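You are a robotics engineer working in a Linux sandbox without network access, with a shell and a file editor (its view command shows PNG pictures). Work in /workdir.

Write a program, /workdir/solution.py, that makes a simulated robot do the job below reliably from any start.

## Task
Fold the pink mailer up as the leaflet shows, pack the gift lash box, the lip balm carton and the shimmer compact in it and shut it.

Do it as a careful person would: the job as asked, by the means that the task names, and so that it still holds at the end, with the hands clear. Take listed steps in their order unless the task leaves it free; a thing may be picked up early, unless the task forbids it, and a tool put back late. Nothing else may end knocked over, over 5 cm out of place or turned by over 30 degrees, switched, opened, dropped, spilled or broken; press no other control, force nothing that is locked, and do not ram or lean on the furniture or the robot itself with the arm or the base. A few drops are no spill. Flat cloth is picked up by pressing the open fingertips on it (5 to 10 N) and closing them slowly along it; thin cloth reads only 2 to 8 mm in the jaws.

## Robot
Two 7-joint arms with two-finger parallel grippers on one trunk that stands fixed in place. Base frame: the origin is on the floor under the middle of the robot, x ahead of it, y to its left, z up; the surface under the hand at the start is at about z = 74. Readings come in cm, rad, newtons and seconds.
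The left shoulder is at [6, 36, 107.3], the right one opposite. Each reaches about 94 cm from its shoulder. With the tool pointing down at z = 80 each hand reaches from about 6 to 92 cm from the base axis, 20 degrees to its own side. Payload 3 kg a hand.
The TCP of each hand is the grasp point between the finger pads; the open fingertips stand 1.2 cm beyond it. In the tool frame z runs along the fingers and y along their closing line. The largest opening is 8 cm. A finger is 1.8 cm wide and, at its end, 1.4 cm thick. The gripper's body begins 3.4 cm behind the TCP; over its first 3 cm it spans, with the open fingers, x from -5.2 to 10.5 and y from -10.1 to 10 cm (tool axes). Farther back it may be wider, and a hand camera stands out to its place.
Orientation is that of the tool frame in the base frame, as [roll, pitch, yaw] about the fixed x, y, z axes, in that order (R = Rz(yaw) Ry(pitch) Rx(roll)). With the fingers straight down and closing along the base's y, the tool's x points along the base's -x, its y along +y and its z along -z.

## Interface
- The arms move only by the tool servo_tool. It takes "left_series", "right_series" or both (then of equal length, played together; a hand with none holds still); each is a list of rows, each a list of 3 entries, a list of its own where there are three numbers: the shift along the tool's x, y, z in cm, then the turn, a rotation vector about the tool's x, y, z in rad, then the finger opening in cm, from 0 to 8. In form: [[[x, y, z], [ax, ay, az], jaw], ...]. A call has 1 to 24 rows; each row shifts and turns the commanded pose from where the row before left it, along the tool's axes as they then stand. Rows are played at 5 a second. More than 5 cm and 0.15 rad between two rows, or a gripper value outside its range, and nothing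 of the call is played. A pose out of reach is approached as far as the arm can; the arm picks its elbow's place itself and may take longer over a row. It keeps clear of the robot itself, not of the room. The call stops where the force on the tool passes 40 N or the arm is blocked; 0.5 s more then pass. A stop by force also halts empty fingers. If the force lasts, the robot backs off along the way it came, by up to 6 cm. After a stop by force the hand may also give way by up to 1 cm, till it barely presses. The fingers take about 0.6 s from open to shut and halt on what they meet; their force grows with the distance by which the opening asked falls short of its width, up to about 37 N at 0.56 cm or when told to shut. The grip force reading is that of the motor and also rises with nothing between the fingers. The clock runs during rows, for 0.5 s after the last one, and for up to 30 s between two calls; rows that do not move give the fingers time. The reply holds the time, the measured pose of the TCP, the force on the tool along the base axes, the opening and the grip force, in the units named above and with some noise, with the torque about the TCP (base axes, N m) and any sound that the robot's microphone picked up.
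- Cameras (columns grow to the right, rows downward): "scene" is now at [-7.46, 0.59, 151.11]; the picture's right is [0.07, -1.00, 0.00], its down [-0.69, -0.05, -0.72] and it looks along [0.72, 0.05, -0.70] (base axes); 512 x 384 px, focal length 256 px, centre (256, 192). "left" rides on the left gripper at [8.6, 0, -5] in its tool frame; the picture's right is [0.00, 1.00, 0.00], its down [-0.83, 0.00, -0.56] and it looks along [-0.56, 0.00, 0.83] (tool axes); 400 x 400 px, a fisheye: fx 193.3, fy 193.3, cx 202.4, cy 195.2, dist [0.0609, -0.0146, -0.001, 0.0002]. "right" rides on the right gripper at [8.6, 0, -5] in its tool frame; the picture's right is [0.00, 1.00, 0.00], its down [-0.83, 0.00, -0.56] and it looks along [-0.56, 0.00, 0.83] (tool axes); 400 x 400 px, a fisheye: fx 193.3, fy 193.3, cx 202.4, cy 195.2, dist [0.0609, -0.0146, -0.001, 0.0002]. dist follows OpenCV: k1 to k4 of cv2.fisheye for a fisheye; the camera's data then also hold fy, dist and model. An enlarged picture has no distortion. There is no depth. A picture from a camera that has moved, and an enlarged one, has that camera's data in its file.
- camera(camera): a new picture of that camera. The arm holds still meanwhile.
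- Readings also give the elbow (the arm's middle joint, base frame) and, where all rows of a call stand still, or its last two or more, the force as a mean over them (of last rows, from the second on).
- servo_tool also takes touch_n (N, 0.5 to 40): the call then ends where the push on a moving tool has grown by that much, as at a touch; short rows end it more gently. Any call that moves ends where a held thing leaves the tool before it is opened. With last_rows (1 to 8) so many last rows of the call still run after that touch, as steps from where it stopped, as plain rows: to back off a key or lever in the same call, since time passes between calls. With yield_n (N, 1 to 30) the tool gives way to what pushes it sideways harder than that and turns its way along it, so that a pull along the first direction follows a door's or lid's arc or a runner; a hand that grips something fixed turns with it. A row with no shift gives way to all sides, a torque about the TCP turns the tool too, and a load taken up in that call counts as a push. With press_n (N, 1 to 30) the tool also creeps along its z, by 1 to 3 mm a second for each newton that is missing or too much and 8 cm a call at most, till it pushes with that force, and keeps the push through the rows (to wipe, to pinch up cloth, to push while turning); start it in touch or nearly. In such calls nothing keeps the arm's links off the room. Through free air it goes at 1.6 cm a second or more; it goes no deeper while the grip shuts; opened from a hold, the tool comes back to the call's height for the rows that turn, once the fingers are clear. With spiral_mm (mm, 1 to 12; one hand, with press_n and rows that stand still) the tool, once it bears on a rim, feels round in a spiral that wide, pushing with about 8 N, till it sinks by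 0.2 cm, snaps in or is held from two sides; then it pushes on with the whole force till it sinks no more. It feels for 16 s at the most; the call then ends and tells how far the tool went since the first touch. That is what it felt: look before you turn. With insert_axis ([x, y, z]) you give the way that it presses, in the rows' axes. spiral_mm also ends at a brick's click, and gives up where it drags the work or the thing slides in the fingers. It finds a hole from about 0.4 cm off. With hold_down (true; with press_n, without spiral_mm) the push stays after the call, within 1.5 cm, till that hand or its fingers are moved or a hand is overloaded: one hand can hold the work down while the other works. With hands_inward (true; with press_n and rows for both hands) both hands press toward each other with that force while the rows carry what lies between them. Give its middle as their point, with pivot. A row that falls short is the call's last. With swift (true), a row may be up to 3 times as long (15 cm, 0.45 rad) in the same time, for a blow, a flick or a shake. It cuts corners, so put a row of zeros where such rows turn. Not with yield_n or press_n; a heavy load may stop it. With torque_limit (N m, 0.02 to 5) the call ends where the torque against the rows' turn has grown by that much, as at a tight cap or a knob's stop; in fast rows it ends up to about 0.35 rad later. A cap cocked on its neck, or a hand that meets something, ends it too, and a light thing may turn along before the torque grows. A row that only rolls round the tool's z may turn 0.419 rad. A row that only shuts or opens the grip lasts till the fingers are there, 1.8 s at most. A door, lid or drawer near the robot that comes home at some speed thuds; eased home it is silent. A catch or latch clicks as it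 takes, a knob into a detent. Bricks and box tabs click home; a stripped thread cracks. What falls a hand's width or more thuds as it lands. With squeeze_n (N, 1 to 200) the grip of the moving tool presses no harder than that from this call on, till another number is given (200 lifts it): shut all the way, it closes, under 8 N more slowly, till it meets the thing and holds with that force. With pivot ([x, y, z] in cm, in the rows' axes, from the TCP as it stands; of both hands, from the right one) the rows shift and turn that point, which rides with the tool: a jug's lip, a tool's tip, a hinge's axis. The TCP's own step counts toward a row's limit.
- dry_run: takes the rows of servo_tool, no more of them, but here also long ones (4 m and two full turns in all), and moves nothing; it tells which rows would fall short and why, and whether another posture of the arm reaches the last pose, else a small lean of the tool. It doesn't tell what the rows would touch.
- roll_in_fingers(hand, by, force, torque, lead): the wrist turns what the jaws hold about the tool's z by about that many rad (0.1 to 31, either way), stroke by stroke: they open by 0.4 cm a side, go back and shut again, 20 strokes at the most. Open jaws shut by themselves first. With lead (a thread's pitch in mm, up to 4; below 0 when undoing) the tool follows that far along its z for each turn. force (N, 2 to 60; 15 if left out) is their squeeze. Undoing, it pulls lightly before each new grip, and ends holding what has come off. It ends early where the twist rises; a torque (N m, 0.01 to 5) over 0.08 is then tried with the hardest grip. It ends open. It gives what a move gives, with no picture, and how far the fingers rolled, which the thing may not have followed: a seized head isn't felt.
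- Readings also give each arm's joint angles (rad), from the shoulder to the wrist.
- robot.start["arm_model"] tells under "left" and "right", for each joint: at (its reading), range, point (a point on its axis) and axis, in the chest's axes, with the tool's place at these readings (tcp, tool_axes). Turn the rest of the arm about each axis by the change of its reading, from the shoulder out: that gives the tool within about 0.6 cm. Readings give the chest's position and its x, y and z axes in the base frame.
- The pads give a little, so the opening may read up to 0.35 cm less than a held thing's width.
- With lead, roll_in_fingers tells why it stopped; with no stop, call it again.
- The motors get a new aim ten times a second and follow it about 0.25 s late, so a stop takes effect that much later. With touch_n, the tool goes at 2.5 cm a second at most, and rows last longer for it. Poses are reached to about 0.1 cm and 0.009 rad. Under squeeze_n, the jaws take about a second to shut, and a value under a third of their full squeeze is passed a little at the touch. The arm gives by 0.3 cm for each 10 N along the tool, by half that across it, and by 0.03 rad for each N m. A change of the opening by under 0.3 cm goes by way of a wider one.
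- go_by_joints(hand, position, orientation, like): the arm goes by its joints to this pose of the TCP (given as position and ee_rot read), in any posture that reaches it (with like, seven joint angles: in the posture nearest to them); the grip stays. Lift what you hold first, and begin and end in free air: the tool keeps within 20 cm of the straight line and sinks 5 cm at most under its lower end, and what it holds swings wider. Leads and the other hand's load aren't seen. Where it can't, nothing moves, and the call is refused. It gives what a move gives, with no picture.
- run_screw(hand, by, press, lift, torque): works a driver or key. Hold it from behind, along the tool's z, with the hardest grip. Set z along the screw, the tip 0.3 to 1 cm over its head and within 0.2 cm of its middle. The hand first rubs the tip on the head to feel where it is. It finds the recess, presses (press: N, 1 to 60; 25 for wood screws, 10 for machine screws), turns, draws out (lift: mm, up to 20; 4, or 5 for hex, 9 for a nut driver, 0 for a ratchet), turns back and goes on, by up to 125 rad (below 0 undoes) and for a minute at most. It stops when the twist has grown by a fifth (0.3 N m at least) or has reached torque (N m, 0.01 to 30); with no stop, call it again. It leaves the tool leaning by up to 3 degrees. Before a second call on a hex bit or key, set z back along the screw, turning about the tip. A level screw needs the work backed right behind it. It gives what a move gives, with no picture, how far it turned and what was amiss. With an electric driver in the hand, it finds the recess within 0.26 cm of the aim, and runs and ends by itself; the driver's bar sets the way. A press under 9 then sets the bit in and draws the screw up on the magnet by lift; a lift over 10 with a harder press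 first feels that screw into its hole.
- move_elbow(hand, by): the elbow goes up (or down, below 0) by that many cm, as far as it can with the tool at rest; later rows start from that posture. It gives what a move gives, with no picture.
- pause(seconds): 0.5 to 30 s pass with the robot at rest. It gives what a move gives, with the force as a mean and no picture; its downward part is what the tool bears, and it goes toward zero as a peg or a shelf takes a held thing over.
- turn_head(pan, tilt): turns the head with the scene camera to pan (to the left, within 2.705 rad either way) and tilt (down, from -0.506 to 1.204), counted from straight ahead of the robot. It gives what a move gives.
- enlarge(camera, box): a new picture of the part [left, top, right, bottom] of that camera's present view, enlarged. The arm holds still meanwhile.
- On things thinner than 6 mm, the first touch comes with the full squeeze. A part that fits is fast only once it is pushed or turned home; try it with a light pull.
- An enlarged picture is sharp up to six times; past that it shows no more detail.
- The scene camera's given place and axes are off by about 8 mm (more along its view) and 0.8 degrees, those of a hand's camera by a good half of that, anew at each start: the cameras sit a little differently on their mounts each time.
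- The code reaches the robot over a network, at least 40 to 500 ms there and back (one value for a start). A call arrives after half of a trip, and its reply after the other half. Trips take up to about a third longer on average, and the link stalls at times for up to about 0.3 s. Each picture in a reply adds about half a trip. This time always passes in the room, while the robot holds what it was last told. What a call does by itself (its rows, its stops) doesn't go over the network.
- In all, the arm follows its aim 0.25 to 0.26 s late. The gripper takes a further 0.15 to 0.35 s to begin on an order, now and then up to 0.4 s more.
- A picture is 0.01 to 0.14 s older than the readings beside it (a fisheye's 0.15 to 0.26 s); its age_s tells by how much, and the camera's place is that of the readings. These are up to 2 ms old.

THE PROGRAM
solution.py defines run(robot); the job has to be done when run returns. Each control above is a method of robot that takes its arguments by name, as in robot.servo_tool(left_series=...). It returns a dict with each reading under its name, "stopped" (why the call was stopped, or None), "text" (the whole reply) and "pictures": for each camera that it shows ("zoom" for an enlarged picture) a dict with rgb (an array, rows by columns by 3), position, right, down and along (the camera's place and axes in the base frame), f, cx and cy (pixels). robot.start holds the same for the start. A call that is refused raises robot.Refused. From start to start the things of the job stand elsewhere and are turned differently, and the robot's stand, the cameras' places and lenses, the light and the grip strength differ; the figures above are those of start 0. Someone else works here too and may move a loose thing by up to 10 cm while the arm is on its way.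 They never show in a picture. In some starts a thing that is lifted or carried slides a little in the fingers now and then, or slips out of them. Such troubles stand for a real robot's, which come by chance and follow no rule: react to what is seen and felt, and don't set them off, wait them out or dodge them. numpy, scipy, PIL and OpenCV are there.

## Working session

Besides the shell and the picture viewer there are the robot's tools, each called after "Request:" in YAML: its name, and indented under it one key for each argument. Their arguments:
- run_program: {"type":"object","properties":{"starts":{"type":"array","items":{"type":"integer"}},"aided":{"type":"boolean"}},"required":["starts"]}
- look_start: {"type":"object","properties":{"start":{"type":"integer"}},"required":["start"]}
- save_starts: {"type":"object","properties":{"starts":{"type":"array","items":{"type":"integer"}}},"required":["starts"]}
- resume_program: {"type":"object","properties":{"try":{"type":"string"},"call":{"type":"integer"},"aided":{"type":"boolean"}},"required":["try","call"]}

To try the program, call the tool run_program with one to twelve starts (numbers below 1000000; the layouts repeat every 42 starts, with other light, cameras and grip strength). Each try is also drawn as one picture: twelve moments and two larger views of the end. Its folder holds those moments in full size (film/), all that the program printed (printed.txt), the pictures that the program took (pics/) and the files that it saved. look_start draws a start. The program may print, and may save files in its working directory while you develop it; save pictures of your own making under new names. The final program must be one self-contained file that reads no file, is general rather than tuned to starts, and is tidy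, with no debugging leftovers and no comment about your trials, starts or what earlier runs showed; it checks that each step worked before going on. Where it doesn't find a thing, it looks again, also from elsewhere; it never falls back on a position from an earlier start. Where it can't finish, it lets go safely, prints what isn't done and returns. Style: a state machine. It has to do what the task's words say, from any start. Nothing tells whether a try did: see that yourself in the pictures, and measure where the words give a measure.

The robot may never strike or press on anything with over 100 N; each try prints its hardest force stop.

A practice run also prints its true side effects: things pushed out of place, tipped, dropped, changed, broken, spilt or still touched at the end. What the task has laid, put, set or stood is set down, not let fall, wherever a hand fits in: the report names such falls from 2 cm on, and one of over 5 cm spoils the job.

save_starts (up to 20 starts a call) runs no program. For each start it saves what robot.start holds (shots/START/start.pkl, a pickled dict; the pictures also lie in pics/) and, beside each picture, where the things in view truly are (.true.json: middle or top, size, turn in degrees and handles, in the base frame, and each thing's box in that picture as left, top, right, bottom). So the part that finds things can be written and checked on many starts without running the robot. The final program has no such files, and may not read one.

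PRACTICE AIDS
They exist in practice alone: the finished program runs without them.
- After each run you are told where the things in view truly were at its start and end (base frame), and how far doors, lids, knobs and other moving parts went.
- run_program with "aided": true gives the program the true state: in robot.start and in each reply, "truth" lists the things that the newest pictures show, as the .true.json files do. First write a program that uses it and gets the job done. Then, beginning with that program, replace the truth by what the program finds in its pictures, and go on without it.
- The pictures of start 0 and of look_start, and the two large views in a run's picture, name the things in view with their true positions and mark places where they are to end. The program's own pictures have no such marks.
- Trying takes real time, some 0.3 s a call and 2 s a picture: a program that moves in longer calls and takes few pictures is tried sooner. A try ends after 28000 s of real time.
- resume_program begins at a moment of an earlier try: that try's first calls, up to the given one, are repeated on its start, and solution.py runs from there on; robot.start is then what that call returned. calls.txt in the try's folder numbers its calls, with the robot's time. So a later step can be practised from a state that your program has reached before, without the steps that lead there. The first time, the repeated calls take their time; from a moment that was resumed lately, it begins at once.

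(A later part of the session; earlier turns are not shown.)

```bash
cd /workdir; cat -n src/b_vision.py; cat dev/debug.py; cat dev/ed.py
```

```text
     1	
     2	# ---------------------------------------------------------------- seeing
     3	
     4	MOUNT_DOUBT = {'scene': vec(1.2, 1.2, 1.8, 1, 1, 1), 'left': np.full(6, 0.6), 'right': np.full(6, 0.6)}
     5	
     6	
     7	class View:
     8	    """A picture, with colours taken relative to the table and its camera's mounting error allowed for."""
     9	
    10	    def __init__(self, picture, camera, mounts, arms):
    11	        self.picture, self.camera, self.mounts = picture, camera, mounts
    12	        self.arms = arms[np.linalg.norm(arms[:, :3] - picture['position'], axis=1) > 4]
    13	        self.given_axes = np.array([picture[key] for key in ('right', 'down', 'along')], float)
    14	        self.rgb = self.balanced(np.asarray(picture['rgb'], np.float32))
    15	        red, green, blue = cv2.split(cv2.GaussianBlur(self.rgb, (0, 0), 0.6))
    16	        excess = red - green
    17	        self.pink = np.maximum(excess - np.maximum(abs(blue - green - 0.15 * excess) - 0.3 * excess - 3, 0), 0)
    18	        self.is_pink = np.clip(self.pink / (red + green + 20) * 20 - 0.6, 0, 1)
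    19	
    20	    @staticmethod
    21	    def balanced(rgb):
    22	        pixels = cv2.blur(rgb, (5, 5))[::4, ::4].reshape(-1, 3)
    23	        pixels = pixels[pixels[:, 1] > 0.6 * np.percentile(pixels[:, 1], 85)]
    24	        redness = pixels[:, 0] / (pixels[:, 1] + 1)
    25	        low, high = np.percentile(redness, (10, 35))
    26	        grey = np.median(pixels[(redness >= low) & (redness <= high)], axis=0)
    27	        return rgb * (grey[1] / (grey + 1e-3))
    28	
    29	    def pose(self, mounts=None):
    30	        error = (mounts or self.mounts)[self.camera]
    31	        return self.picture['position'] + error[:3] @ self.given_axes, turn_by(error[3:]) @ self.given_axes
    32	
    33	    def project(self, points, mounts=None):
    34	        eye, axes = self.pose(mounts)
    35	        local, data = (points - eye) @ axes.T, self.picture
    36	        if data.get('model') == 'fisheye':
    37	            angle = np.arctan2(np.hypot(local[..., 0], local[..., 1]), local[..., 2])
    38	            radius = angle * np.polyval([*data['dist'][::-1], 1], np.minimum(angle, 1.6) ** 2)
    39	            flat = unit(local[..., :2]) * radius[..., None]
    40	        else:
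    41	            flat = local[..., :2] / np.maximum(local[..., 2:], 1e-3)
    42	        return flat * (data['f'], data.get('fy', data['f'])) + (data['cx'] - 0.5, data['cy'] - 0.5)
    43	
    44	    def shows(self, pixels):
    45	        return ((pixels > 3) & (pixels < np.array(self.pink.shape[::-1]) - 4)).all(-1)
    46	
    47	    def behind_arms(self, points):
    48	        eye = self.pose()[0]
    49	        lines, centres = points - eye, self.arms[:, :3] - eye
    50	        part = np.clip(lines @ centres.T / (lines ** 2).sum(1)[:, None], 0, 1)
    51	        return (np.linalg.norm(part[..., None] * lines[:, None] - centres, axis=2) < self.arms[:, 3] + 0.3).any(1)
    52	
    53	    @staticmethod
    54	    def sample(image, pixels):
    55	        return map_coordinates(image, [pixels[..., 1], pixels[..., 0]], order=1, mode='constant')
    56	
    57	    def from_above(self, image, centre, half, height, step):
    58	        """The picture laid on a level plane; gives the new picture and the place of each of its pixels."""
    59	        x, y = np.meshgrid(*[np.arange(c - h, c + h, step) for c, h in zip(centre, half)], indexing='ij')
    60	        places = np.dstack([x, y, np.full_like(x, height)])
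    61	        pixels = self.project(places).astype(np.float32)
    62	        return cv2.remap(image, pixels[..., 0], pixels[..., 1], cv2.INTER_LINEAR), places
    63	
    64	
    65	class Edges:
    66	    """Points on the mailer's outlines at which a view should show the pink end, or a cut edge as a line across it."""
    67	
    68	    def __init__(self, mailer, view, panels=None, clear=0.4):
    69	        eye, placed = view.pose()[0], mailer.placements()
    70	        parts = []
    71	        for name in panels or PANELS:
    72	            panel, (rotation, shift) = PANELS[name], placed[name]
    73	            sight = unit((eye - shift) @ rotation - panel.rim)
    74	            parts.append((np.full(len(sight), name, object), panel.rim, panel.rim @ rotation.T + shift,
    75	                          panel.outward @ rotation.T, np.tile(rotation[:, 2], (len(sight), 1)), sight[:, 2],
    76	                          panel.cut & ((sight * panel.outward).sum(1) > 0.5)))
    77	        names, flat, points, outward, face, facing, cut_shows = [np.concatenate(column) for column in zip(*parts)]
    78	        lift = np.sign(facing)[:, None] * CARD / 2
    79	        hidden = self.first_hit(placed, eye, points + lift * face - 0.1 * outward, names) < 0.995
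    80	        free = np.isinf(self.first_hit(placed, eye, points + clear * (outward - 0.5 * np.sign(lift) * face), names))
    81	        keep = ~hidden & np.where(free, abs(facing) > 0.12, cut_shows)
    82	        flat, points = flat + lift * free[:, None] * UP, points + lift * free[:, None] * face
    83	        pixels = view.project(points)
    84	        normal = unit(view.project(points + 0.1 * np.cross(outward, face)) - pixels)[:, ::-1] * (1, -1)
    85	        normal *= np.where(((view.project(points + 0.1 * outward) - pixels) * normal).sum(1) < 0, -1, 1)[:, None]
    86	        keep &= view.shows(pixels) & ~view.behind_arms(points)
    87	        self.view, self.names, self.flat, self.free = view, names[keep], flat[keep], free[keep]
    88	        self.points, self.outward, self.pixels, self.normal = points[keep], outward[keep], pixels[keep], normal[keep]
    89	        self.scale = view.picture['f'] / np.linalg.norm(self.points - eye, axis=1)
    90	
    91	    @staticmethod
    92	    def first_hit(placed, eye, targets, own):
    93	        """Where each sight line first meets another panel, as a part of the way to its target."""
    94	        first = np.full(len(targets), np.inf)
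    95	        for name, (rotation, shift) in placed.items():
    96	            start, line = (eye - shift) @ rotation, (targets - eye) @ rotation
    97	            part = (CARD / 2 - start[2]) / np.where(abs(line[:, 2]) < 1e-6, 1e-6, line[:, 2])
    98	            hit = PANELS[name].covers(start + part[:, None] * line, 0.05) & (part > 0) & (own != name)
    99	            first = np.where(hit, np.minimum(first, part), first)
   100	        return first
   101	
   102	    def points_of(self, mailer):
   103	        points = np.zeros_like(self.flat)
   104	        for name, (rotation, shift) in mailer.placements().items():
   105	            chosen = self.names == name
   106	            points[chosen] = self.flat[chosen] @ rotation.T + shift
   107	        return points
   108	
   109	    def match(self, reach):
   110	        """For each point, the offset in pixels to the best fall or dip of the pink within reach, and how clear it is."""
   111	        spans = np.maximum(reach * self.scale, 2.0)
   112	        steps = np.arange(-np.ceil(spans.max(initial=2)) - 1, np.ceil(spans.max(initial=2)) + 1.1, 0.5)
   113	
   114	        def profile(shift):
   115	            return self.view.sample(self.view.pink,
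   116	                                    self.pixels[:, None] + (steps + shift[:, None])[..., None] * self.normal[:, None])
   117	
   118	        flank = np.where(self.free, 1.5, 3 + 0.15 * self.scale)
   119	        inside, outside, free = profile(-flank), profile(flank), self.free[:, None]
   120	        level = np.where(free, inside, np.minimum(inside, outside))
   121	        fall = level - np.where(free, outside, profile(0 * flank))
   122	        clarity = fall / (level + 6) * np.where(free, 1, 2)
   123	        merit = np.where(abs(steps) <= spans[:, None], fall * np.maximum(clarity, 0), 0)
   124	        best = (merit * (1 - 0.4 * (steps / spans[:, None]) ** 2)).argmax(1).clip(1, len(steps) - 2)
   125	        rows = np.arange(len(best))
   126	        before, peak, after = (fall[rows, best + k] for k in (-1, 0, 1))
   127	        fine = np.clip((after - before) / np.maximum(2 * (2 * peak - before - after), 1e-3), -1, 1)
   128	        return steps[best] + 0.5 * fine, np.where(peak > 6, np.clip(clarity[rows, best] * 3 - 0.75, 0, 1), 0)
   129	
   130	    def support(self, reach=0.15):
   131	        """How many of the points lie on a pink edge."""
   132	        offset, clarity = self.match(reach)
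   133	        return (clarity * np.exp(-0.5 * (offset / np.maximum(reach * self.scale, 1.5)) ** 2)).sum()
   134	
   135	
   136	def place_mailer(mailer, view, reach, yaw_reach):
   137	    """The place near the mailer's at which its outline best encloses the view's pink."""
   138	    edges = Edges(mailer, view, clear=1.2)
   139	    every = max(1, edges.free.sum() // 90)
   140	    points, outward = edges.points[edges.free][::every], edges.outward[edges.free][::every]
   141	    if len(points) < 10:
   142	        return mailer
   143	    probes = mailer.frame.to_local(np.array([points - outward, points + 1.2 * outward]))
   144	    grid = np.arange(-reach, reach + 0.1, 1.0)
   145	    shifts = np.array([(x, y, 0) for x in grid for y in grid])
   146	    best = -np.inf, mailer.frame
   147	    for yaw in mailer.frame.yaw + np.arange(-yaw_reach, yaw_reach + 0.1, 3):
   148	        turned = Frame(mailer.frame.x, mailer.frame.y, yaw).to_base(probes)
   149	        seen = view.sample(view.is_pink, view.project(turned + shifts[:, None, None])).mean(2)
   150	        scores = seen[:, 0] - seen[:, 1]
   151	        if scores.max() > best[0]:
   152	            best = scores.max(), Frame(*(mailer.frame.origin + shifts[scores.argmax()])[:2], wrap(yaw))
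   153	    return mailer.but(frame=best[1])
   154	
   155	
   156	def fit_mailer(mailer, views, folds=(), cameras=(), reaches=(1.5, 0.8, 0.4, 0.25), panels=None):
   157	    """Fits the mailer's place, the named folds and the named cameras' mounting errors to the views' edges."""
   158	    mounts = views[0].mounts
   159	    start = np.r_[mailer.frame.x, mailer.frame.y, mailer.frame.yaw, [mailer.folds[name] for name in folds],
   160	                  np.zeros(6 * len(cameras))]
   161	    doubt = np.concatenate([vec(5, 5, 15), np.full(len(folds), 6.0)] + [MOUNT_DOUBT[name] for name in cameras])
   162	
   163	    def unpack(values):
   164	        errors = values[3 + len(folds):].reshape(-1, 6)
   165	        return (mailer.but(dict(zip(folds, values[3:])), Frame(*values[:3])), mounts | dict(zip(cameras, errors)))
   166	
   167	    values = np.concatenate([start[:3 + len(folds)]] + [mounts[name] for name in cameras])
   168	    for reach in reaches:
   169	        all_edges = [Edges(unpack(values)[0], view, panels) for view in views]
   170	        offsets, clarity = map(np.concatenate, zip(*[edges.match(reach) for edges in all_edges]))
   171	        width = np.concatenate([np.maximum(0.3 * reach * edges.scale, 0.4) for edges in all_edges])
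   172	
   173	        def misses(trial):
   174	            shape, errors = unpack(trial)
   175	            return np.concatenate([((edges.view.project(edges.points_of(shape), errors) - edges.pixels)
   176	                                    * edges.normal).sum(1) for edges in all_edges]) - offsets
   177	
   178	        miss = misses(values)
   179	        slopes = np.transpose([(misses(values + 0.01 * step) - miss) / 0.01 for step in np.eye(len(values))])
   180	        change = np.zeros(len(values))
   181	        for spread in (4, 2, 1, 1, 1):
   182	            weights = clarity / (width ** 2 + ((miss + slopes @ change) / spread) ** 2)
   183	            change = np.linalg.solve((slopes.T * weights) @ slopes + np.diag(doubt ** -2.0),
   184	                                     (start - values) / doubt ** 2 - (slopes.T * weights) @ miss)
   185	        values = values + change
   186	        mounts.update(unpack(values)[1])
   187	    return unpack(values)[0]
   188	
   189	
   190	def agreement(mailer, views, panels=None):
   191	    """The part of the expected edges that the views bear out."""
   192	    all_edges = [Edges(mailer, view, panels) for view in views]
   193	    return sum(edges.support(0.25) for edges in all_edges) / max(sum(len(edges.flat) for edges in all_edges), 8)
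   194	
   195	
   196	def likeliest(mailer, views, choices):
   197	    """The mailer with that one of the sets of folds which the views bear out best."""
   198	    panels = list(dict.fromkeys(member for name in choices[0] for member in family(name)))
   199	
   200	    def score(folds):
   201	        all_edges = [Edges(mailer.but(folds), view, panels) for view in views]
   202	        return sum(edges.support(0.35) - 0.3 * len(edges.flat) for edges in all_edges)
   203	
   204	    return mailer.but(max(choices, key=score))
   205	
   206	
   207	def search_mailer(view, folds=None):
   208	    """The rough place of a mailer with these folds, wherever on the table it is."""
   209	    pink, places = view.from_above(view.is_pink, (62, 10), (42, 62), TABLE, 1.0)
   210	    centre = places.reshape(-1, 3)[cv2.blur(pink, (25, 25)).argmax()]
   211	    guesses = [place_mailer(Mailer(Frame(*centre[:2], yaw).moved(0, -4), folds), view, 10 if folds else 7, 15)
   212	               for yaw in range(0, 360, 30)]
   213	    guesses = [fit_mailer(guess, [view], reaches=(2.5, 1.5, 0.8)) for guess in guesses]
   214	    return max(guesses, key=lambda guess: Edges(guess, view).support(0.5))
   215	
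   216	
   217	class Eyes:
   218	    """The three cameras, and their mounting errors as far as these are known."""
   219	
   220	    def __init__(self, arms):
   221	        self.arms, self.overview = arms, None
   222	        self.mounts = {camera: np.zeros(6) for camera in MOUNT_DOUBT}
   223	
   224	    def view(self, camera):
   225	        return View(self.arms.call('camera', camera=camera)['pictures'][camera], camera, self.mounts, self.arms.balls())
   226	
   227	    def turn_head(self, pan, tilt):
   228	        self.arms.call('turn_head', pan=pan, tilt=tilt)
   229	        self.overview = self.view('scene')
   230	
   231	    def zoom(self, point, half):
   232	        """An enlarged picture from the head, reaching this far to both sides of the point."""
   233	        eye, axes = self.overview.pose()
   234	        size = vec(*self.overview.pink.shape[::-1])
   235	        reach = np.minimum(self.overview.picture['f'] * half / ((point - eye) @ axes[2]) * vec(1, 0.75), size / 2)
   236	        middle = np.clip(self.overview.project(point), reach, size - reach)
   237	        reply = self.arms.call('enlarge', camera='scene', box=[*(middle - reach).tolist(), *(middle + reach).tolist()])
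   238	        return View(reply['pictures']['zoom'], 'scene', self.mounts, self.arms.balls())
   239	
   240	    def over_table(self):
   241	        return self.zoom(vec(62, 5, TABLE), 62)
   242	
   243	    def over_gifts(self):
   244	        return self.zoom(vec(58, -22, TABLE), 42)
   245	
   246	    def round_mailer(self, mailer):
   247	        """A view of the mailer from each camera, the head's first."""
   248	        corners = np.vstack(mailer.outlines())
   249	        middle = (corners.min(0) + corners.max(0)) / 2
   250	        half = np.linalg.norm(corners - middle, axis=1).max() + 7
   251	        return [self.zoom(middle, half)] + [self.view(hand) for hand in HAND.values()]
   252	
   253	    def calibrate(self, mailer, hand_views, head_view):
   254	        """Finds the cameras' mounting errors from several views of the flat blank; gives the blank's place."""
   255	        mailer = fit_mailer(place_mailer(mailer, hand_views[0], 8, 12), hand_views[:1])
   256	        mailer = fit_mailer(mailer, hand_views, cameras=('left', 'right'), reaches=(2, 1.2, 0.7, 0.4, 0.25, 0.25))
   257	        seen = fit_mailer(place_mailer(mailer, head_view, 5, 6), [head_view])
   258	        self.mounts['scene'][:3] += head_view.given_axes @ (mailer.frame.origin - seen.frame.origin)
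   259	        return fit_mailer(mailer, hand_views + [head_view], cameras=tuple(MOUNT_DOUBT),
   260	                          reaches=(1.5, 0.8, 0.4, 0.25, 0.25))
   261	
   262	
   263	def follow_mailer(mailer, views, doubts, loose, cameras=()):
   264	    """The mailer as the views show it. Each doubt lists sets of folds to choose among; loose folds are refined."""
   265	    unsure = {member for choices in doubts for name in choices[0] for member in family(name)}
   266	    sure = [name for name in PANELS if name not in unsure]
   267	    best = -1.0, mailer
   268	    for reach, yaw_reach in ((0, 0), (4, 12), (12, 36)):
   269	        trial = place_mailer(mailer, views[0], reach, yaw_reach) if reach else mailer
   270	        trial = fit_mailer(trial, views, reaches=(1.5, 0.8, 0.5), panels=sure)
   271	        for choices in doubts:
   272	            trial = likeliest(trial, views, choices)
   273	        trial = fit_mailer(trial, views, loose, cameras, reaches=(0.8, 0.5, 0.3, 0.25))
   274	        best = max(best, (agreement(trial, views), trial), key=lambda pair: pair[0])
   275	        if best[0] > 0.5:
   276	            break
   277	    return best[1]

# ======== debug layer (never in the final program)
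import pickle, traceback, time as _time
np.set_printoptions(precision=2, suppress=True, linewidth=200)
OVERRIDE = @OVERRIDE@
MAXFAIL = @MAXFAIL@
STOP = @STOP@
TN = {'front wall': 'front', 'back wall': 'back', 'lid': 'lid', 'tuck flap': 'tuck'}
for _h in ('left', 'right'):
    TN.update({f'{_h} front ear': f'{_h} front ear', f'{_h} back ear': f'{_h} back ear', f'{_h} outer wall': f'{_h} outer',
               f'{_h} wall top': f'{_h} ridge', f'{_h} inner wall': f'{_h} inner', f'{_h} lid wing': f'{_h} wing'})
PIV = {'back wall': (0, 6.4), 'front wall': (0, -6.4), 'left outer wall': (-10.33, 0), 'right outer wall': (10.33, 0)}
RESUME = @RESUME@
RESUME = RESUME and pickle.loads(__import__('base64').b64decode(RESUME))
class D: done = 0; T = {}; fresh = {}; n = 0; looks = 0; views = None; fails = 0; job = None
def sh(name): return ''.join(w[0] for w in name.split()) if ' ' in name else 'LID' if name == 'lid' else name[:2]
def fr(f): return f'({f.x:.1f},{f.y:.1f},{f.yaw:.1f})'
_call = Arms.call
def call(self, control, **k):
    D.n += 1; r = _call(self, control, **k)
    t = r.get('truth')
    if t and r.get('pictures'):
        for x in (t.get('things', []) if isinstance(t, dict) else t): D.T[x['name']] = x; D.fresh[x['name']] = x
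    for l in r['text'].splitlines():
        if l.startswith('heard'): print(f'  #{D.n}', l[:80])
    if r.get('stopped'): print(f'  #{D.n} STOP', r['stopped'][:110])
    return r
Arms.call = call
_move = Arms.move
def move(self, paths, step=3.0, **o):
    import sys
    f = sys._getframe(1)
    while f.f_code.co_name in ('go', 'grip', 'move', 'feel'): f = f.f_back
    try: _move(self, paths, step, **o)
    finally:
        for s in paths:
            p = self.pose(s); g = paths[s][-1]; e = p.position - g.position; F = self.force(s)
            a = np.degrees(Rotation.from_matrix(p.axes.T @ g.axes).magnitude())
            hot = np.linalg.norm(F) > 33 or (np.linalg.norm(F) < 6 and (np.linalg.norm(e) > 0.45 or a > 2.5))
            print(('!' if hot else '.') + f' #{D.n} {f.f_code.co_name}:{f.f_lineno} {HAND[s][0]} e{e} {a:.0f}d F{np.round(F)} w{self.width(s):.2f}/{float(self.read(s, "finger_force")):.0f}'
                  + (f' q{np.round(self.read(s, "joint angles"), 1)}' if hot else ''))
Arms.move = move
def true_mailer(m):
    T = D.fresh
    if 'pink mailer' not in T: return None, {}
    c = T['pink mailer']; A = [(0, 0)]; B = [c['centre'][:2]]; yaw = c['yaw']
    for n, x in T.items():
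        if n[12:] in PIV: A.append(PIV[n[12:]]); B.append(x['pivot'][:2])
    A = np.array(A, float); B = np.array(B); a = A - A.mean(0); b = B - B.mean(0)
    if len(A) > 2: yaw += np.clip(wrap(np.degrees(np.arctan2((a[:, 0] * b[:, 1] - a[:, 1] * b[:, 0]).sum(), (a * b).sum())) - yaw), -.5, .5)
    folds = {TN[n[12:]]: x['now'] for n, x in T.items() if n[12:] in TN and 'now' in x}
    return Frame(*(B.mean(0) - turn(UP, yaw)[:2, :2] @ A.mean(0)), yaw), folds
_round = Eyes.round_mailer
def round_mailer(self, m):
    D.fresh = {}; D.views = _round(self, m); return D.views
Eyes.round_mailer = round_mailer
_follow = follow_mailer
def follow_mailer(mailer, views, doubts, loose, cameras=()):
    import sys
    if len(views) == 1: return _follow(mailer, views, doubts, loose, cameras)
    f = sys._getframe(2); G, folds = true_mailer(mailer); D.looks += 1; mounts = {k: v.copy() for k, v in views[0].mounts.items()}
    pickle.dump(dict(views=[(v.picture, v.camera, v.arms) for v in views], mounts=mounts, frame=(mailer.frame.x, mailer.frame.y, mailer.frame.yaw),
                     folds=mailer.folds, doubts=doubts, loose=loose, cameras=cameras, true=G and (G.x, G.y, G.yaw), true_folds=folds, things=dict(D.fresh),
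                     where=f.f_code.co_name, call=D.n), open(f'look{D.looks:02d}.pkl', 'wb'))
    t = _time.process_time()
    m = _follow(mailer, views, doubts, loose, cameras)
    out = f'L{D.looks} #{D.n} t{D.job.arms.readings["time_s"]:.0f} {f.f_code.co_name} a{agreement(m, views):.2f} {_time.process_time() - t:.0f}s '
    dn = [n for c in doubts for n in c[0]]
    if G:
        out += f'{fr(G)} err{np.r_[G.to_local(m.frame.origin)[:2], wrap(m.frame.yaw - G.yaw)]} '
        out += ' '.join(f'{sh(n)}={a:.0f}' + (f'({m.folds[n]:.0f})' if abs(m.folds[n] - a) > 4 else '') for n, a in folds.items() if abs(m.folds[n] - a) > 4 or n in ('front', 'back', 'lid') or n in dn) + ' |' + ' '.join(f'{sh(n)}~{m.folds[n]:.0f}' for n in dn if n not in folds)
        if OVERRIDE:
            m = m.but({n: a for n, a in folds.items() if abs(m.folds[n] - a) > 5 and (n in loose or abs(a) > 8) and not (n == 'front' and D.job.holder)}, G if G.gap(m.frame) > 0.5 else None)
    else: out += fr(m.frame) + ' ' + ' '.join(f'{sh(n)}={a:.0f}' for n, a in m.folds.items() if abs(a) > 2)
    print(out); return m
class Halt(Exception): pass
def _wrap(name):
    old = getattr(Job, name)
    def new(self, *a):
        D.job = self
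        if RESUME and D.done < RESUME['done']:
            if not D.done: load_state(self, RESUME)
            D.done += 1; return
        top = __import__('sys')._getframe(1).f_code.co_name == 'run' and name != 'recover'
        print(f'== {name} {[getattr(x, "name", x) for x in a]} #{D.n} t{self.arms.readings["time_s"]:.0f}')
        if name == STOP: raise Halt()
        try: r = old(self, *a)
        except Trouble as e:
            D.fails += 1
            if D.fails >= MAXFAIL:
                print('TROUBLE', e); self.eyes.round_mailer(self.mailer) if self.mailer else None; G, folds = true_mailer(None)
                print('   true', G and fr(G), ' '.join(f'{sh(n)}={x:.0f}' for n, x in folds.items() if abs(x) > 2)); raise Halt()
            raise
        if name == 'survey':
            G, _ = true_mailer(None)
            print('   survey', fr(self.frame), G and np.r_[G.to_local(self.frame.origin)[:2], wrap(self.frame.yaw - G.yaw)], 'edge', self.table.edge, *[fr(f) for f in self.table.gifts.values()])
        if name == 'pack' and a[0].name in D.T: x = D.T[a[0].name]; print('   lies', self.frame.to_local(np.array(x['centre'])), x['yaw'])
        D.done += top
        pickle.dump({k: v for k, v in dump_state(self).items()}, open(f'state{D.n}.pkl', 'wb'))
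        return r
    setattr(Job, name, new)
def dump_state(j):
    tf = lambda f: (f.x, f.y, f.yaw)
    return dict(done=D.done, frame=tf(j.frame), folds=j.mailer.folds, mounts=j.eyes.mounts, holder=j.holder, grasp=j.grasp and (j.grasp.position, j.grasp.axes), latched=j.latched,
                unpacked=[GIFTS.index(g) for g in j.unpacked], edge=j.table.edge, low=j.table.low, tall=j.table.tall, gifts={GIFTS.index(g): tf(f) for g, f in j.table.gifts.items()},
                aims={s: (p.position, p.axes, p.jaw) for s, p in j.arms.aims.items()}) if j.table else {}
def load_state(j, s):
    j.mailer = Mailer(Frame(*s['frame']), s['folds']); j.eyes.mounts.update(s['mounts']); j.holder = s['holder']; j.latched = s['latched']
    j.grasp = s['grasp'] and Pose(*s['grasp'], 0); j.unpacked = [GIFTS[i] for i in s['unpacked']]
    t = j.table = Table.__new__(Table); t.edge, t.low, t.tall = s['edge'], s['low'], s['tall']; t.gifts = {GIFTS[i]: Frame(*f) for i, f in s['gifts'].items()}
    j.arms.aims = {k: Pose(*v) for k, v in s['aims'].items()}; j.eyes.overview = j.eyes.view('scene')
for _n in ('survey', 'fold_front', 'fold_back', 'fold_ears', 'fold_side', 'pack', 'fold_tuck', 'fold_wing', 'shut', 'recover'): _wrap(_n)
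_run = run
def run(robot):
    try: _run(robot)
    except Halt: print('HALT')
    except Exception: print(traceback.format_exc())
    for _ in range(40): print(' ' * 100)
def sub(path, a, b):
    s=open(path).read(); assert s.count(a)==1,(path,a,s.count(a)); open(path,'w').write(s.replace(a,b))
A,B,C,R,P,F,G,H,D='src/a_base.py','src/b_vision.py','src/c_table.py','src/d_arms.py','src/e_poses.py','src/f_plan.py','src/g_job.py','src/h_run.py','dev/debug.py'
```

```bash
cd /workdir; cat src/a_base.py; cat dev/mock.py | head -120; grep -n "pack\|put_in\|pick_up\|lies" runs/055_start1/printed.txt | head -60
```

```text
"""Folds a roll-end mailer from its flat blank, packs three gifts in it and shuts it.

Lengths are in cm and angles in degrees. The mailer's own frame has its origin under the middle of
the floor panel, X along the long side, Y toward the lid and Z up. A side is +1 (the mailer's right,
worked by the right hand) or -1 (its left, worked by the left hand).
"""
import contextlib
import enum
import itertools
import re

import cv2
import numpy as np
from scipy.ndimage import map_coordinates
from scipy.optimize import least_squares
from scipy.spatial.transform import Rotation

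TABLE = 74.0
CARD = 0.28
HAND = {1: 'right', -1: 'left'}
SHOULDER = {side: np.array([6.0, -36.0 * side, 107.3]) for side in HAND}
UP = np.array([0.0, 0.0, 1.0])
FINGERS_DOWN = np.diag([-1.0, 1.0, -1.0])


class Trouble(Exception):
    """A step did not go as it should."""


class Stopped(Trouble):
    """A move ended early because a hand met something."""


# ---------------------------------------------------------------- geometry

def vec(*values):
    return np.array(values, float)


def cos(angle):
    return np.cos(np.radians(angle))


def sin(angle):
    return np.sin(np.radians(angle))


def wrap(angle, period=360):
    return (angle + period / 2) % period - period / 2


def ramp(x, xs, ys):
    return float(np.interp(x, xs, ys))


def unit(v):
    return v / np.maximum(np.linalg.norm(v, axis=-1, keepdims=True), 1e-9)


def turn(axis, angle):
    """Rotation matrix about a unit axis."""
    x, y, z = axis
    cross = np.array([[0, -z, y], [z, 0, -x], [-y, x, 0]], float)
    return np.eye(3) + sin(angle) * cross + (1 - cos(angle)) * cross @ cross


def turn_by(rotation_vector):
    return turn(unit(rotation_vector), np.linalg.norm(rotation_vector))


def bearing(side, point):
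    """Direction in which a point lies from a shoulder."""
    offset = point[:2] - SHOULDER[side][:2]
    return np.degrees(np.arctan2(offset[1], offset[0]))


class Frame:
    """An upright frame on the table."""

    def __init__(self, x, y, yaw):
        self.x, self.y, self.yaw = float(x), float(y), float(yaw)
        self.origin = vec(x, y, TABLE)
        self.axes = turn(UP, yaw)

    def point(self, x, y, z):
        return self.origin + self.axes @ vec(x, y, z)

    def along(self, x, y, z):
        return self.axes @ vec(x, y, z)

    def to_base(self, points):
        return points @ self.axes.T + self.origin

    def to_local(self, points):
        return (points - self.origin) @ self.axes

    def moved(self, x, y, yaw=0):
        return Frame(*self.point(x, y, 0)[:2], self.yaw + yaw)

    def toward(self, other, part):
        return Frame(*(self.origin + (other.origin - self.origin) * part)[:2],
                     self.yaw + wrap(other.yaw - self.yaw) * part)

    def gap(self, other, radius=12):
        """How far points within the radius lie apart between the two frames."""
        return np.linalg.norm(other.origin - self.origin) + radius * abs(np.radians(wrap(other.yaw - self.yaw)))


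# ---------------------------------------------------------------- the mailer's shape

class Panel:
    """A convex piece of card, given by its outline in the flat blank and by the crease it hangs on."""

    def __init__(self, parent, pivot, axis, outline):
        self.parent, self.pivot, self.axis = parent, vec(*pivot, CARD / 2), vec(*axis, 0)
        self.outline = np.array(outline, float)
        ends = np.roll(self.outline, -1, axis=0)
        self.normals = unit((ends - self.outline)[:, ::-1] * (1, -1))
        self.normals *= np.sign(((self.outline - self.outline.mean(0)) * self.normals).sum(1))[:, None]
        self.limits = (self.outline * self.normals).sum(1)
        rim, outward = [], []
        for start, end, normal in zip(self.outline, ends, self.normals):
            count = max(1, round(np.linalg.norm(end - start) / 0.6))
            rim += [start + (end - start) * (k + 0.5) / count for k in range(count)]
            outward += [normal] * count
        self.rim = np.c_[rim, np.full(len(rim), CARD / 2)]
        self.outward = np.c_[outward, np.zeros(len(rim))]
        self.cut = None

    def covers(self, points, margin=0.0):
        return (points[:, :2] @ self.normals.T <= self.limits + margin).all(1)


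def rectangle(x0, x1, y0, y1):
    return [(x0, y0), (x1, y0), (x1, y1), (x0, y1)]


def make_panels():
    tuck = [(8.75, 25.16), (8.75, 28.8), (8.42, 29.8), (7.72, 30.52), (6.7, 30.85)]
    ear = [(10, 6.7), (10, 12.5), (13.6, 12.25), (16, 10.9), (16, 7.05), (15.6, 6.7)]
    wing = [(9.22, 12.9), (11, 13.55), (12.3, 14.75), (13.5, 16.3), (14.6, 18.3), (14.6, 22.62), (9.22, 24.53)]
    panels = {
        'floor': Panel(None, (0, 0), (1, 0), rectangle(-10.33, 10.33, -6.4, 6.4)),
        'front': Panel('floor', (0, -6.4), (-1, 0), rectangle(-10, 10, -12.7, -6.4)),
        'back': Panel('floor', (0, 6.4), (1, 0), rectangle(-10, 10, 6.4, 12.7)),
        'lid': Panel('back', (0, 12.7), (1, 0), rectangle(-9.22, 9.22, 12.7, 25.16)),
        'tuck': Panel('lid', (0, 25.16), (1, 0), tuck + [(-x, y) for x, y in tuck[::-1]]),
    }
    for side, hand in HAND.items():
        for name, parent, hinge, outline in (
                ('front ear', 'front', 10, [(x, -y) for x, y in ear]),
                ('back ear', 'back', 10, ear),
                ('outer', 'floor', 10.33, rectangle(10.33, 16.63, -6.55, 6.55)),
                ('ridge', f'{hand} outer', 16.63, rectangle(16.63, 17.31, -6.2, 6.2)),
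                ('inner', f'{hand} ridge', 17.31, [(17.31, -6.13), (23.44, -5.83), (23.44, 5.83), (17.31, 6.13)]),
                ('wing', 'lid', 9.22, wing)):
            panels[f'{hand} {name}'] = Panel(parent, (side * hinge, 0), (0, -side),
                                             [(side * x, y) for x, y in outline])
    for name, panel in panels.items():
        x, y = abs(panel.rim[:, 0]), panel.rim[:, 1]
        notch, tabs = np.hypot(x, y + 12.7) < 1.5, (x > 23.3) & (abs(abs(y) - 3.3) < 1.4)
        plain = ~notch & ~tabs & ((abs(y) > 7.1) | ('ear' not in name))
        panel.rim, panel.outward = panel.rim[plain], panel.outward[plain]
        beyond = panel.rim + 0.08 * panel.outward
        panel.cut = ~np.any([other.covers(beyond) for other in panels.values() if other is not panel], axis=0)
    return panels


PANELS = make_panels()


class Mailer:
    """Where the mailer stands and how far each crease is folded."""

    def __init__(self, frame, folds=None):
        self.frame, self.folds = frame, dict.fromkeys(PANELS, 0.0) | (folds or {})

    def but(self, folds=None, frame=None):
        return Mailer(frame or self.frame, self.folds | (folds or {}))

    def placements(self):
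        """For each panel, the rotation and shift from the flat blank to the base frame."""
        placed = {None: (self.frame.axes, self.frame.origin)}
        for name, panel in PANELS.items():
            rotation, shift = placed[panel.parent]
            if self.folds[name]:
                fold = turn(panel.axis, self.folds[name])
                rotation, shift = rotation @ fold, rotation @ (panel.pivot - fold @ panel.pivot) + shift
            placed[name] = rotation, shift
        del placed[None]
        return placed

    def outlines(self):
        return [np.c_[PANELS[name].outline, np.zeros(len(PANELS[name].outline))] @ rotation.T + shift
                for name, (rotation, shift) in self.placements().items()]


def family(name):
    """A panel and all that hang on it."""
    return [name] + [member for child, panel in PANELS.items() if panel.parent == name for member in family(child)]

"""offline smoke test: kinematics only, vision stubbed"""
import os,sys,glob,json,collections,pickle
K={}; exec(open('dev/lib.py').read(),K); exec('Z=V(0,0,1)\n'+open('dev/kin.py').read(),K); ARM=K['ARM']
for f in sorted(glob.glob('src/*.py')): exec(compile(open(f).read(),f,'exec'))
np.set_printoptions(precision=1,suppress=True,linewidth=200)
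def caps(h,q):
    p,R,_,P=ARM[h].fk(q); z=R[:,2]
    L=[(P[3],P[4],6.5),(P[4],P[6]-z*10.7,5.5)]
    return np.vstack([np.c_[np.linspace(a,b,8),np.full(8,r)] for a,b,r in L]+[Pose(p,R,4).balls()])
class Robot:
    class Refused(Exception): pass
    def __init__(s,st):
        s.q={h:np.array(st[h+'_joint angles']) for h in ARM}; s.cmd={h:ARM[h].fk(s.q[h])[:2] for h in ARM}; s.w={h:8 for h in ARM}; s.t=0; s.F={h:np.zeros(3) for h in ARM}; s.rep=collections.OrderedDict(); s.start=s.r(); s.n=0
    def r(s):
        d={'stopped':None,'text':'','time_s':s.t}
        for h in ARM:
            p,R=s.cmd[h]; d.update({h+'_position':p,h+'_ee_rot':Rotation.from_matrix(R).as_euler('xyz'),h+'_width':s.w[h],h+'_contact_force':s.F[h],h+'_joint angles':s.q[h],h+'_elbow':ARM[h].fk(s.q[h])[3][3]})
        return d
    def servo_tool(s,**k):
        f=sys._getframe(1)
        while f.f_code.co_name in ('go','grip','move','play','call','rest_on','bear'): f=f.f_back
        where=f'{f.f_code.co_name}:{f.f_lineno}'; hs=[h for h in ARM if h+'_series' in k]; s.n+=1
        assert len({len(k[h+'_series']) for h in hs})==1
        for i in range(len(k[hs[0]+'_series'])):
            assert i<24
            for h in hs:
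                d,a,j=k[h+'_series'][i]; assert np.linalg.norm(d)<=5 and np.linalg.norm(a)<=.15 and 0<=j<=8,(where,d,a,j)
                p,R=s.cmd[h]; s.cmd[h]=(p+R@d,R@Rotation.from_rotvec(a).as_matrix()); s.w[h]=j if j>0 else (s.job.gw if k.get('squeeze_n')==20 or s.w[h]==s.job.gw else .27)
                s.q[h],e=ARM[h].ik(s.q[h],*s.cmd[h],it=5); q=s.q[h]; l=ARM[h].lim
                m=min((q-l[:,0]).min(),(l[:,1]-q).min())
                if e>.5: s.note(where+h[0]+' err',e,q)
                elif m<.03: s.note(where+h[0]+' lim',-m,q)
            A,B=caps('left',s.q['left']),caps('right',s.q['right']); g=(np.linalg.norm(A[:,None,:3]-B[None,:,:3],axis=2)-A[:,None,3]-B[None,:,3]).min()
            if g<-.5: s.note(where+' gap',-g,'')
            s.t+=.2
        if os.environ.get('Q') and re.match(os.environ['Q'],where): print(where,*[(h[0],s.q[h]) for h in hs])
        s.t+=.8; return s.r()
    def note(s,k,v,q):
        if k not in s.rep or v>s.rep[k][0]: s.rep[k]=(round(v,1),q)
    def pause(s,seconds): s.t+=seconds; return s.r()
    def go_by_joints(s,hand,position,orientation,like):
        s.q[hand],e=ARM[hand].ik(like,np.array(position),Rotation.from_euler('xyz',orientation).as_matrix(),it=30); s.t+=3; s.gj=getattr(s,'gj',0)+1; return s.r()
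def layout(n):
    T={}
    for c in ['scene','left','right']:
        for t in json.load(open(f'shots/{n}/pics/000_{c}.true.json'))['things']: T[t['name']]=t
    return T
def box(t,sx,sy): return Frame(*t['centre'][:2],t['yaw']).to_base(np.array([(x,y,0) for x in np.arange(-sx/2,sx/2+.1,1) for y in np.arange(-sy/2,sy/2+.1,1)]))
def trial(n):
    syn=n if ',' in n else None; n=2 if syn else int(n); T=layout(n)
    if syn:
        x,y,a=map(float,syn.split(',')); T['pink mailer'].update(centre=[x,y,74],yaw=a)
        for g in GIFTS: T[g.name]['centre'][1]-=20
    0; R=Robot(pickle.load(open(f'shots/{n}/start.pkl','rb'))); j=Job(R); R.job=j; j.gw=-1; m=T['pink mailer']
    j.mailer=Mailer(Frame(*m['centre'][:2],m['yaw'])); t=Table.__new__(Table); j.table=t; t.edge=min(40,np.vstack(j.mailer.outlines())[:,0].min()-1)
    t.gifts={g:Frame(*T[g.name]['centre'][:2],T[g.name]['yaw']) for g in GIFTS}; t.low=box(T['lip balm carton'],27,15); t.tall=box(dict(centre=[max(80,np.vstack(j.mailer.outlines())[:,0].max()+2)+3,20],yaw=0),6,42)
    t.find_gifts=lambda v,g: g; j.eyes.zoom=lambda *a:None; j.eyes.view=lambda c:c
    Gift.find=lambda s,*a: t.gifts[s]; Gift.lies_in=lambda s,f,v: v=='right'
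    j.arms.bear=lambda *a:None; j.arms.force=lambda side: j.frame.along(0,-8,20)
    after={}
    def look(*doubts,cameras=()):
        R.t+=3; w=sys._getframe(1).f_code.co_name
        if w=='look_at_ears': w+=sys._getframe(2).f_code.co_name
        for c in doubts:
            for name in c[0]:
                after[name]=after.get(name,0)+1; k=after[name]
                if name=='front': j.expect({name:52})
                if name=='back' and k>1: j.expect({name:90})
                if 'ear' in name and k>(1 if 'front' in name else 2): j.expect({name:86})
                if 'outer' in name: j.expect(c[0])
                if name=='tuck' and k==2: j.expect({name:45})
                if 'wing' in name: j.expect({name:95})
                if name=='lid': j.expect({name:92,'tuck':90})
    j.look=look; places=[]
    j.arms.move({side:[aside(side)] for side in HAND},step=4.5)
    def pack(g): j.gw=g.width; j.pack(g); j.gw=-1
    for f in (j.fold_front,j.fold_back,lambda:j.fold_ears(-1),lambda:j.fold_ears(1),lambda:j.fold_side(1),lambda:j.fold_side(-1),*[lambda g=g:pack(g) for g in GIFTS],j.fold_tuck,lambda:j.fold_wing(1),lambda:j.fold_wing(-1),j.shut,j.free_hands):
        if syn and f==j.fold_back: j.square_up(); break
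        f(); p=f'({j.frame.x:.0f},{j.frame.y:.0f},{j.frame.yaw:.0f})'
        if p not in places[-1:]: places.append(p)
    if 'QUIET' in globals(): return ''.join(f"{w[0]}{max([v for k,(v,q) in R.rep.items() if w in k]):.0f}" for w in ('err','gap') if any(w in k for k in R.rep)) or 'ok'
    print(syn or n,*places,f't{R.t:.0f} n{R.n} gj{R.gj}')
    for k,(v,q) in sorted(R.rep.items(),key=lambda kv:-kv[1][0])[:3]: print('     ',k,v,q)
if sys.argv[1]=='grid':
    side=int(sys.argv[2]); front_hand=lambda f:side; Job.square_up=lambda s:None; QUIET=1
    for yaw in ((-135,-120,-105,-92,-75,-45,0,30) if side>0 else (-165,-150,-135,-120,-105,-95)):
        print(side,yaw,*[f'{x},{y}:{trial(f"{x},{y},{yaw}")}' for x in (43,52,62) for y in (3,15,27)],flush=True)
else:
    for n in sys.argv[1:]: trial(n)
170:== pack ['gift lash box'] #228 t534
174:. #232 pack:1444 l e[0.09 0.21 0.11] 0d F[-0.  0. -0.] w7.99/0
175:L15 #235 t545 pack a0.81 1s (51.1,22.0,-89.5) err[ 0.01  0.13 -0.04] rr=88 lr=90(82) rfe=90 ro=90 lfe=90 lo=90 ri=91 li=89(100) rbe=90
177:. #240 pick_up:1466 r e[-0.19  0.26 -0.04] 0d F[0. 0. 0.] w6.90/0
178:. #241 pick_up:1468 r e[-0.24  0.06  0.07] 0d F[-1.  0. -0.] w6.90/0
179:. #243 pick_up:1476 r e[-0.15 -0.02 -0.02] 0d F[ 1. -0.  1.] w6.90/0
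180:. #244 pick_up:1477 r e[-0.08 -0.07 -0.07] 0d F[ 0. -1. -0.] w6.90/0
181:. #245 pick_up:1478 r e[-0.08 -0.07 -0.04] 0d F[0. 0. 0.] w4.38/16
182:. #247 pack:1452 r e[ 0.16 -0.03 -0.08] 0d F[-0.  1. -1.] w4.39/18
183:. #248 pack:1454 r e[ 0.09 -0.04  0.02] 0d F[-0.  0. -0.] w4.39/17
184:. #249 pack:1455 r e[ 0.08 -0.04 -0.02] 0d F[-0.  0.  1.] w5.08/0
185:. #250 pack:1456 r e[ 0.1  -0.13  0.23] 0d F[-0. -1.  1.] w7.97/0
186:. #252 pack:1458 r e[-0.11 -0.12 -0.15] 0d F[ 0. -0. -0.] w7.97/0
187:   lies [-5.14  0.01  1.1 ] -90.0
188:== pack ['lip balm carton'] #252 t581
189:. #253 pack:1444 l e[0.   0.15 0.05] 0d F[-1.  1.  1.] w7.99/0
190:L16 #256 t582 pack a0.82 1s (51.1,22.0,-89.5) err[0.03 0.14 0.05] rr=88 ro=90 ri=91 rfe=90 rbe=90 lr=90 lfe=90 lo=90 li=89
192:. #261 pick_up:1466 r e[-0.06  0.06 -0.12] 0d F[-0.  0.  0.] w6.93/0
193:. #262 pick_up:1468 r e[-0.01 -0.07 -0.12] 0d F[-0. -0.  0.] w6.93/0
194:. #264 pick_up:1476 r e[-0.09 -0.   -0.1 ] 0d F[-0. -0.  0.] w6.93/0
195:. #265 pick_up:1477 r e[-0.09 -0.02 -0.06] 0d F[ 0. -0. -1.] w6.93/0
196:. #266 pick_up:1478 r e[-0.1  -0.02 -0.06] 0d F[-0.  0.  1.] w4.46/17
197:. #268 pack:1452 r e[ 0.1  -0.02  0.1 ] 0d F[-0.  0. -0.] w4.43/16
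198:. #269 pack:1454 r e[ 0.09 -0.05  0.07] 0d F[ 0.  1. -0.] w4.43/17
199:. #270 pack:1455 r e[ 0.09 -0.08  0.04] 0d F[0. 0. 0.] w5.13/0
200:. #271 pack:1456 r e[ 0.06  0.09 -0.05] 0d F[ 0. -0.  0.] w8.01/0
201:. #273 pack:1458 r e[-0.06  0.05  0.12] 0d F[ 1. -0.  0.] w8.01/0
202:   lies [5.24 0.11 1.1 ] -89.0
203:== pack ['shimmer compact'] #273 t618
204:. #274 pack:1444 l e[0.   0.16 0.06] 0d F[-1.  1.  0.] w7.99/0
205:L17 #277 t619 pack a0.82 1s (51.1,22.0,-89.5) err[0.04 0.14 0.12] rr=88 ro=90 ri=91 rbe=90 rfe=90 lr=90 lfe=90 lo=90 li=89
207:. #282 pick_up:1466 r e[-0.16  0.01 -0.13] 0d F[-1.  0.  0.] w7.51/0
208:. #283 pick_up:1468 r e[-0.17  0.07  0.04] 0d F[ 0. -0. -1.] w7.40/0
209:. #285 pick_up:1476 r e[-0.17 -0.06  0.07] 0d F[-0.  0.  1.] w7.40/0
210:. #286 pick_up:1477 r e[ 0.03 -0.    0.06] 0d F[ 1. -0.  0.] w7.40/0
211:. #287 pick_up:1478 r e[0.03 0.01 0.03] 0d F[ 0. -1.  1.] w4.85/17
212:. #288 pack:1452 r e[-0.16 -0.05 -0.22] 0d F[-0. -0.  0.] w4.85/17
213:. #289 pack:1454 r e[-0.09 -0.03  0.  ] 0d F[ 0. -0.  0.] w4.85/16
214:. #290 pack:1455 r e[-0.09 -0.03 -0.01] 0d F[1. 0. 0.] w5.52/0
215:. #291 pack:1456 r e[-0.06 -0.07 -0.2 ] 0d F[-1.  0. -0.] w7.99/0
216:. #293 pack:1458 r e[-0.07  0.13 -0.06] 0d F[ 0. -1. -1.] w7.99/0
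217:   lies [ 0.02 -0.14  1.1 ] -112.0
285:The mailer is packed and shut.
```

```bash
cd /workdir; sed -n 1436,1482p solution.py; grep -rn "STOP" runs/0[3-5]*/printed.txt | cut -c1-220 | sort -t: -k3 | awk -F'STOP' '{print $2}' | cut -c1-60 | sort | uniq -c | sort -rn | head; grep -rn "touch" runs/0*/printed.txt | cut -c1-260 | head -8
```

```text
            arms.go(side, at(2.45, 1.1), step=0.5)
            arms.go(side, *[at(2.45, 0.5)] * 6, *[at(z, 1.1) for z in (2.44, 2.4, 2.3)])
        press(27, 1.4, 6, 0.1)
        arms.go(side, at(2.4, 1.4), at(2.8, 3), at(10, 3), step=1.2)

    def pack(self, gift):
        arms = self.arms
        self.let_go()
        arms.go(-1, lookout(self.frame, -1), step=4.5)
        self.look()
        self.step_aside(1)
        if not self.table.find_gifts(self.gift_view(), [gift]):
            self.table.find_gifts(self.eyes.zoom(vec(62, 5, TABLE), 62), [gift])
        if not gift.lies_in(self.frame, self.eyes.zoom(self.frame.origin, 20)):
            self.pick_up(gift)
            frame = self.frame
            arms.go(1, arms.aims[1].raised(9), *[over_slot(frame, x, z) for x, z in ((26, 10), (gift.slot, 10), (gift.slot, 4))])
            require(arms.width(1) > gift.width - 1.2, f'the {gift.name} slipped from the fingers')
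            arms.go(1, over_slot(frame, gift.slot, 2.2), step=0.5)
            arms.grip(1, arms.width(1) + 0.7)
            arms.go(1, over_slot(frame, gift.slot, 11).opened(arms.aims[1].jaw), over_slot(frame, 0, 12).opened(8))
            inside = gift.lies_in(frame, self.eyes.view('right'))
            arms.go(1, over_slot(frame, 26, 12).opened(8))
            require(inside, f'the {gift.name} is not in the mailer')
        self.unpacked.remove(gift)
        self.table.gifts.pop(gift, None)

    def pick_up(self, gift):
        arms, frame = self.arms, self.table.gifts.get(gift)
        require(frame, f'the {gift.name} is not seen')
        arms.go(1, round_gift(gift, frame, 14), step=4.5)
        for height in (6, 6, 14, 6, 6):
            arms.go(1, round_gift(gift, frame, height), round_gift(gift, frame, height))
            seen = gift.find(self.eyes.view('right'), frame.origin[:2], (16, 16))
            near = seen and height < 10 and np.linalg.norm(seen.origin - frame.origin) < 1.2
            frame = self.table.gifts[gift] = seen or frame
            if near:
                break
        else:
            raise Trouble(f'the {gift.name} is not seen from above')
        arms.go(1, round_gift(gift, frame, 2.6))
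        arms.go(1, round_gift(gift, frame, 0.45), step=0.5, touch_n=10)
        arms.grip(1, 0, squeeze_n=20)
        require(gift.width - 1.2 < arms.width(1) < gift.width + 0.8, f'the {gift.name} is not in the fingers')

    def lid_lean(self):
        return self.fold('back') + self.fold('lid') - 90
      1  stopped in row 8 (right hand): the force on the tool passed
      1  stopped in row 7 (right hand): the force on the tool passed
      1  stopped in row 4 (right hand): the held thing left the tool
runs/005_start1/printed.txt:10:touch 75.25
runs/014_start1/printed.txt:7:   holder after touch [-0.8 -2.2  2. ] [12.53  0.    0.77]
runs/014_start1/printed.txt:22:   holder after touch [-4.7 -1.8 21.7] [12.42  0.12  0.72]
runs/019_start1/printed.txt:3:   touch [6.23 4.   0.25] [0.05 0.7  0.3 ]
runs/020_start1/printed.txt:3:   touch [6.25 4.   0.22] [-0.32 -0.28  0.  ]
runs/023_start1/printed.txt:3:    xface touch [6.25 3.48 0.28] [ 0.32 -0.19  0.03] [0.02, 0.03, 0.02] [-2.94  3.19  0.79]
runs/023_start1/printed.txt:12:    pad touch [6.96 3.58 0.1 ] [0.19 0.19 0.26] [0.0, 0.04, 0.05] [-2.94  3.5   0.79]
runs/041_start1/printed.txt:11:   [touch]#12 [52.4, 22.3, 74.2] -90.0 tilt 0 riw=120 row=90 rfe=90 rwt=58 rbe=90 fw=86 bw=82 L [ 1.8 -1.7 -3.8] R [-3.1 -0.3 12.5] 
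```

```bash
cd /workdir; grep -n "touch\|stopped" dev/lib.py | head -20; grep -n -i "touch" runs/02[0-3]_start1/calls.txt | head -5 | cut -c1-400; ls runs/055_start1 | head -50; head -5 runs/055_start1/calls.txt | cut -c1-300
```

```text
76:            if r['stopped'] and 'left the tool' in r['stopped']:
77:                m=re.search(r'row (\d+)',r['stopped']); print('   (left the tool)',m and m.group(1),len(rows))
78:                a+=min(int(m.group(1)),len(rows)) if m else len(rows); a=min(a,N-1); r['stopped']=None
81:            if r['stopped']: break
86:            bad=bad or (((far and 'press_n' not in kw and np.linalg.norm(s.force(h))<8) or r['stopped']) and 'touch_n' not in kw)
88:            if r['stopped'] or 'yield_n' in kw or (free and (e>0.35 or far)): s.cmd[h]=(p,R)
95:                print(f"#{s.n} t={r['time_s']} {h[0]} e",p-cur[h][0],f"{np.degrees(Rot.from_matrix(R.T@cur[h][1]).magnitude()):.1f}d F",r[h+'_contact_force'],'w',r[h+'_width'],(r['stopped'] or '')[:70])
96:        if bad and STRICT and (r['stopped'] or max(np.linalg.norm(s.pose(h)[0]-cur[h][0]) for h in W)>2): print(r['text'][-300:]); raise Abort()
97:        extra=[l for l in r['text'].split('\n') if not l.startswith(('left','right','time','chest','head','truth','stopped','stops so'))]
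137:def touch(b,h,d,dist,n=3,step=0.06):
138:    r=b.shift(h,d*dist,step=step,touch_n=n)
139:    return r['stopped']
calls.txt
film
film.png
look01.pkl
look02.pkl
look03.pkl
look04.pkl
look05.pkl
look06.pkl
look07.pkl
look08.pkl
look09.pkl
look10.pkl
look11.pkl
look12.pkl
look13.pkl
look14.pkl
look15.pkl
look16.pkl
look17.pkl
look18.pkl
look19.pkl
look20.pkl
look21.pkl
look22.pkl
look23.pkl
pics
printed.txt
solution.py
state108.pkl
state141.pkl
state16.pkl
state169.pkl
state197.pkl
state228.pkl
state252.pkl
state273.pkl
state293.pkl
state313.pkl
state328.pkl
state349.pkl
state375.pkl
state50.pkl
1 2.5 s servo_tool
2 3.9 s turn_head
3 4.2 s camera
4 4.7 s enlarge
5 10.8 s servo_tool
```

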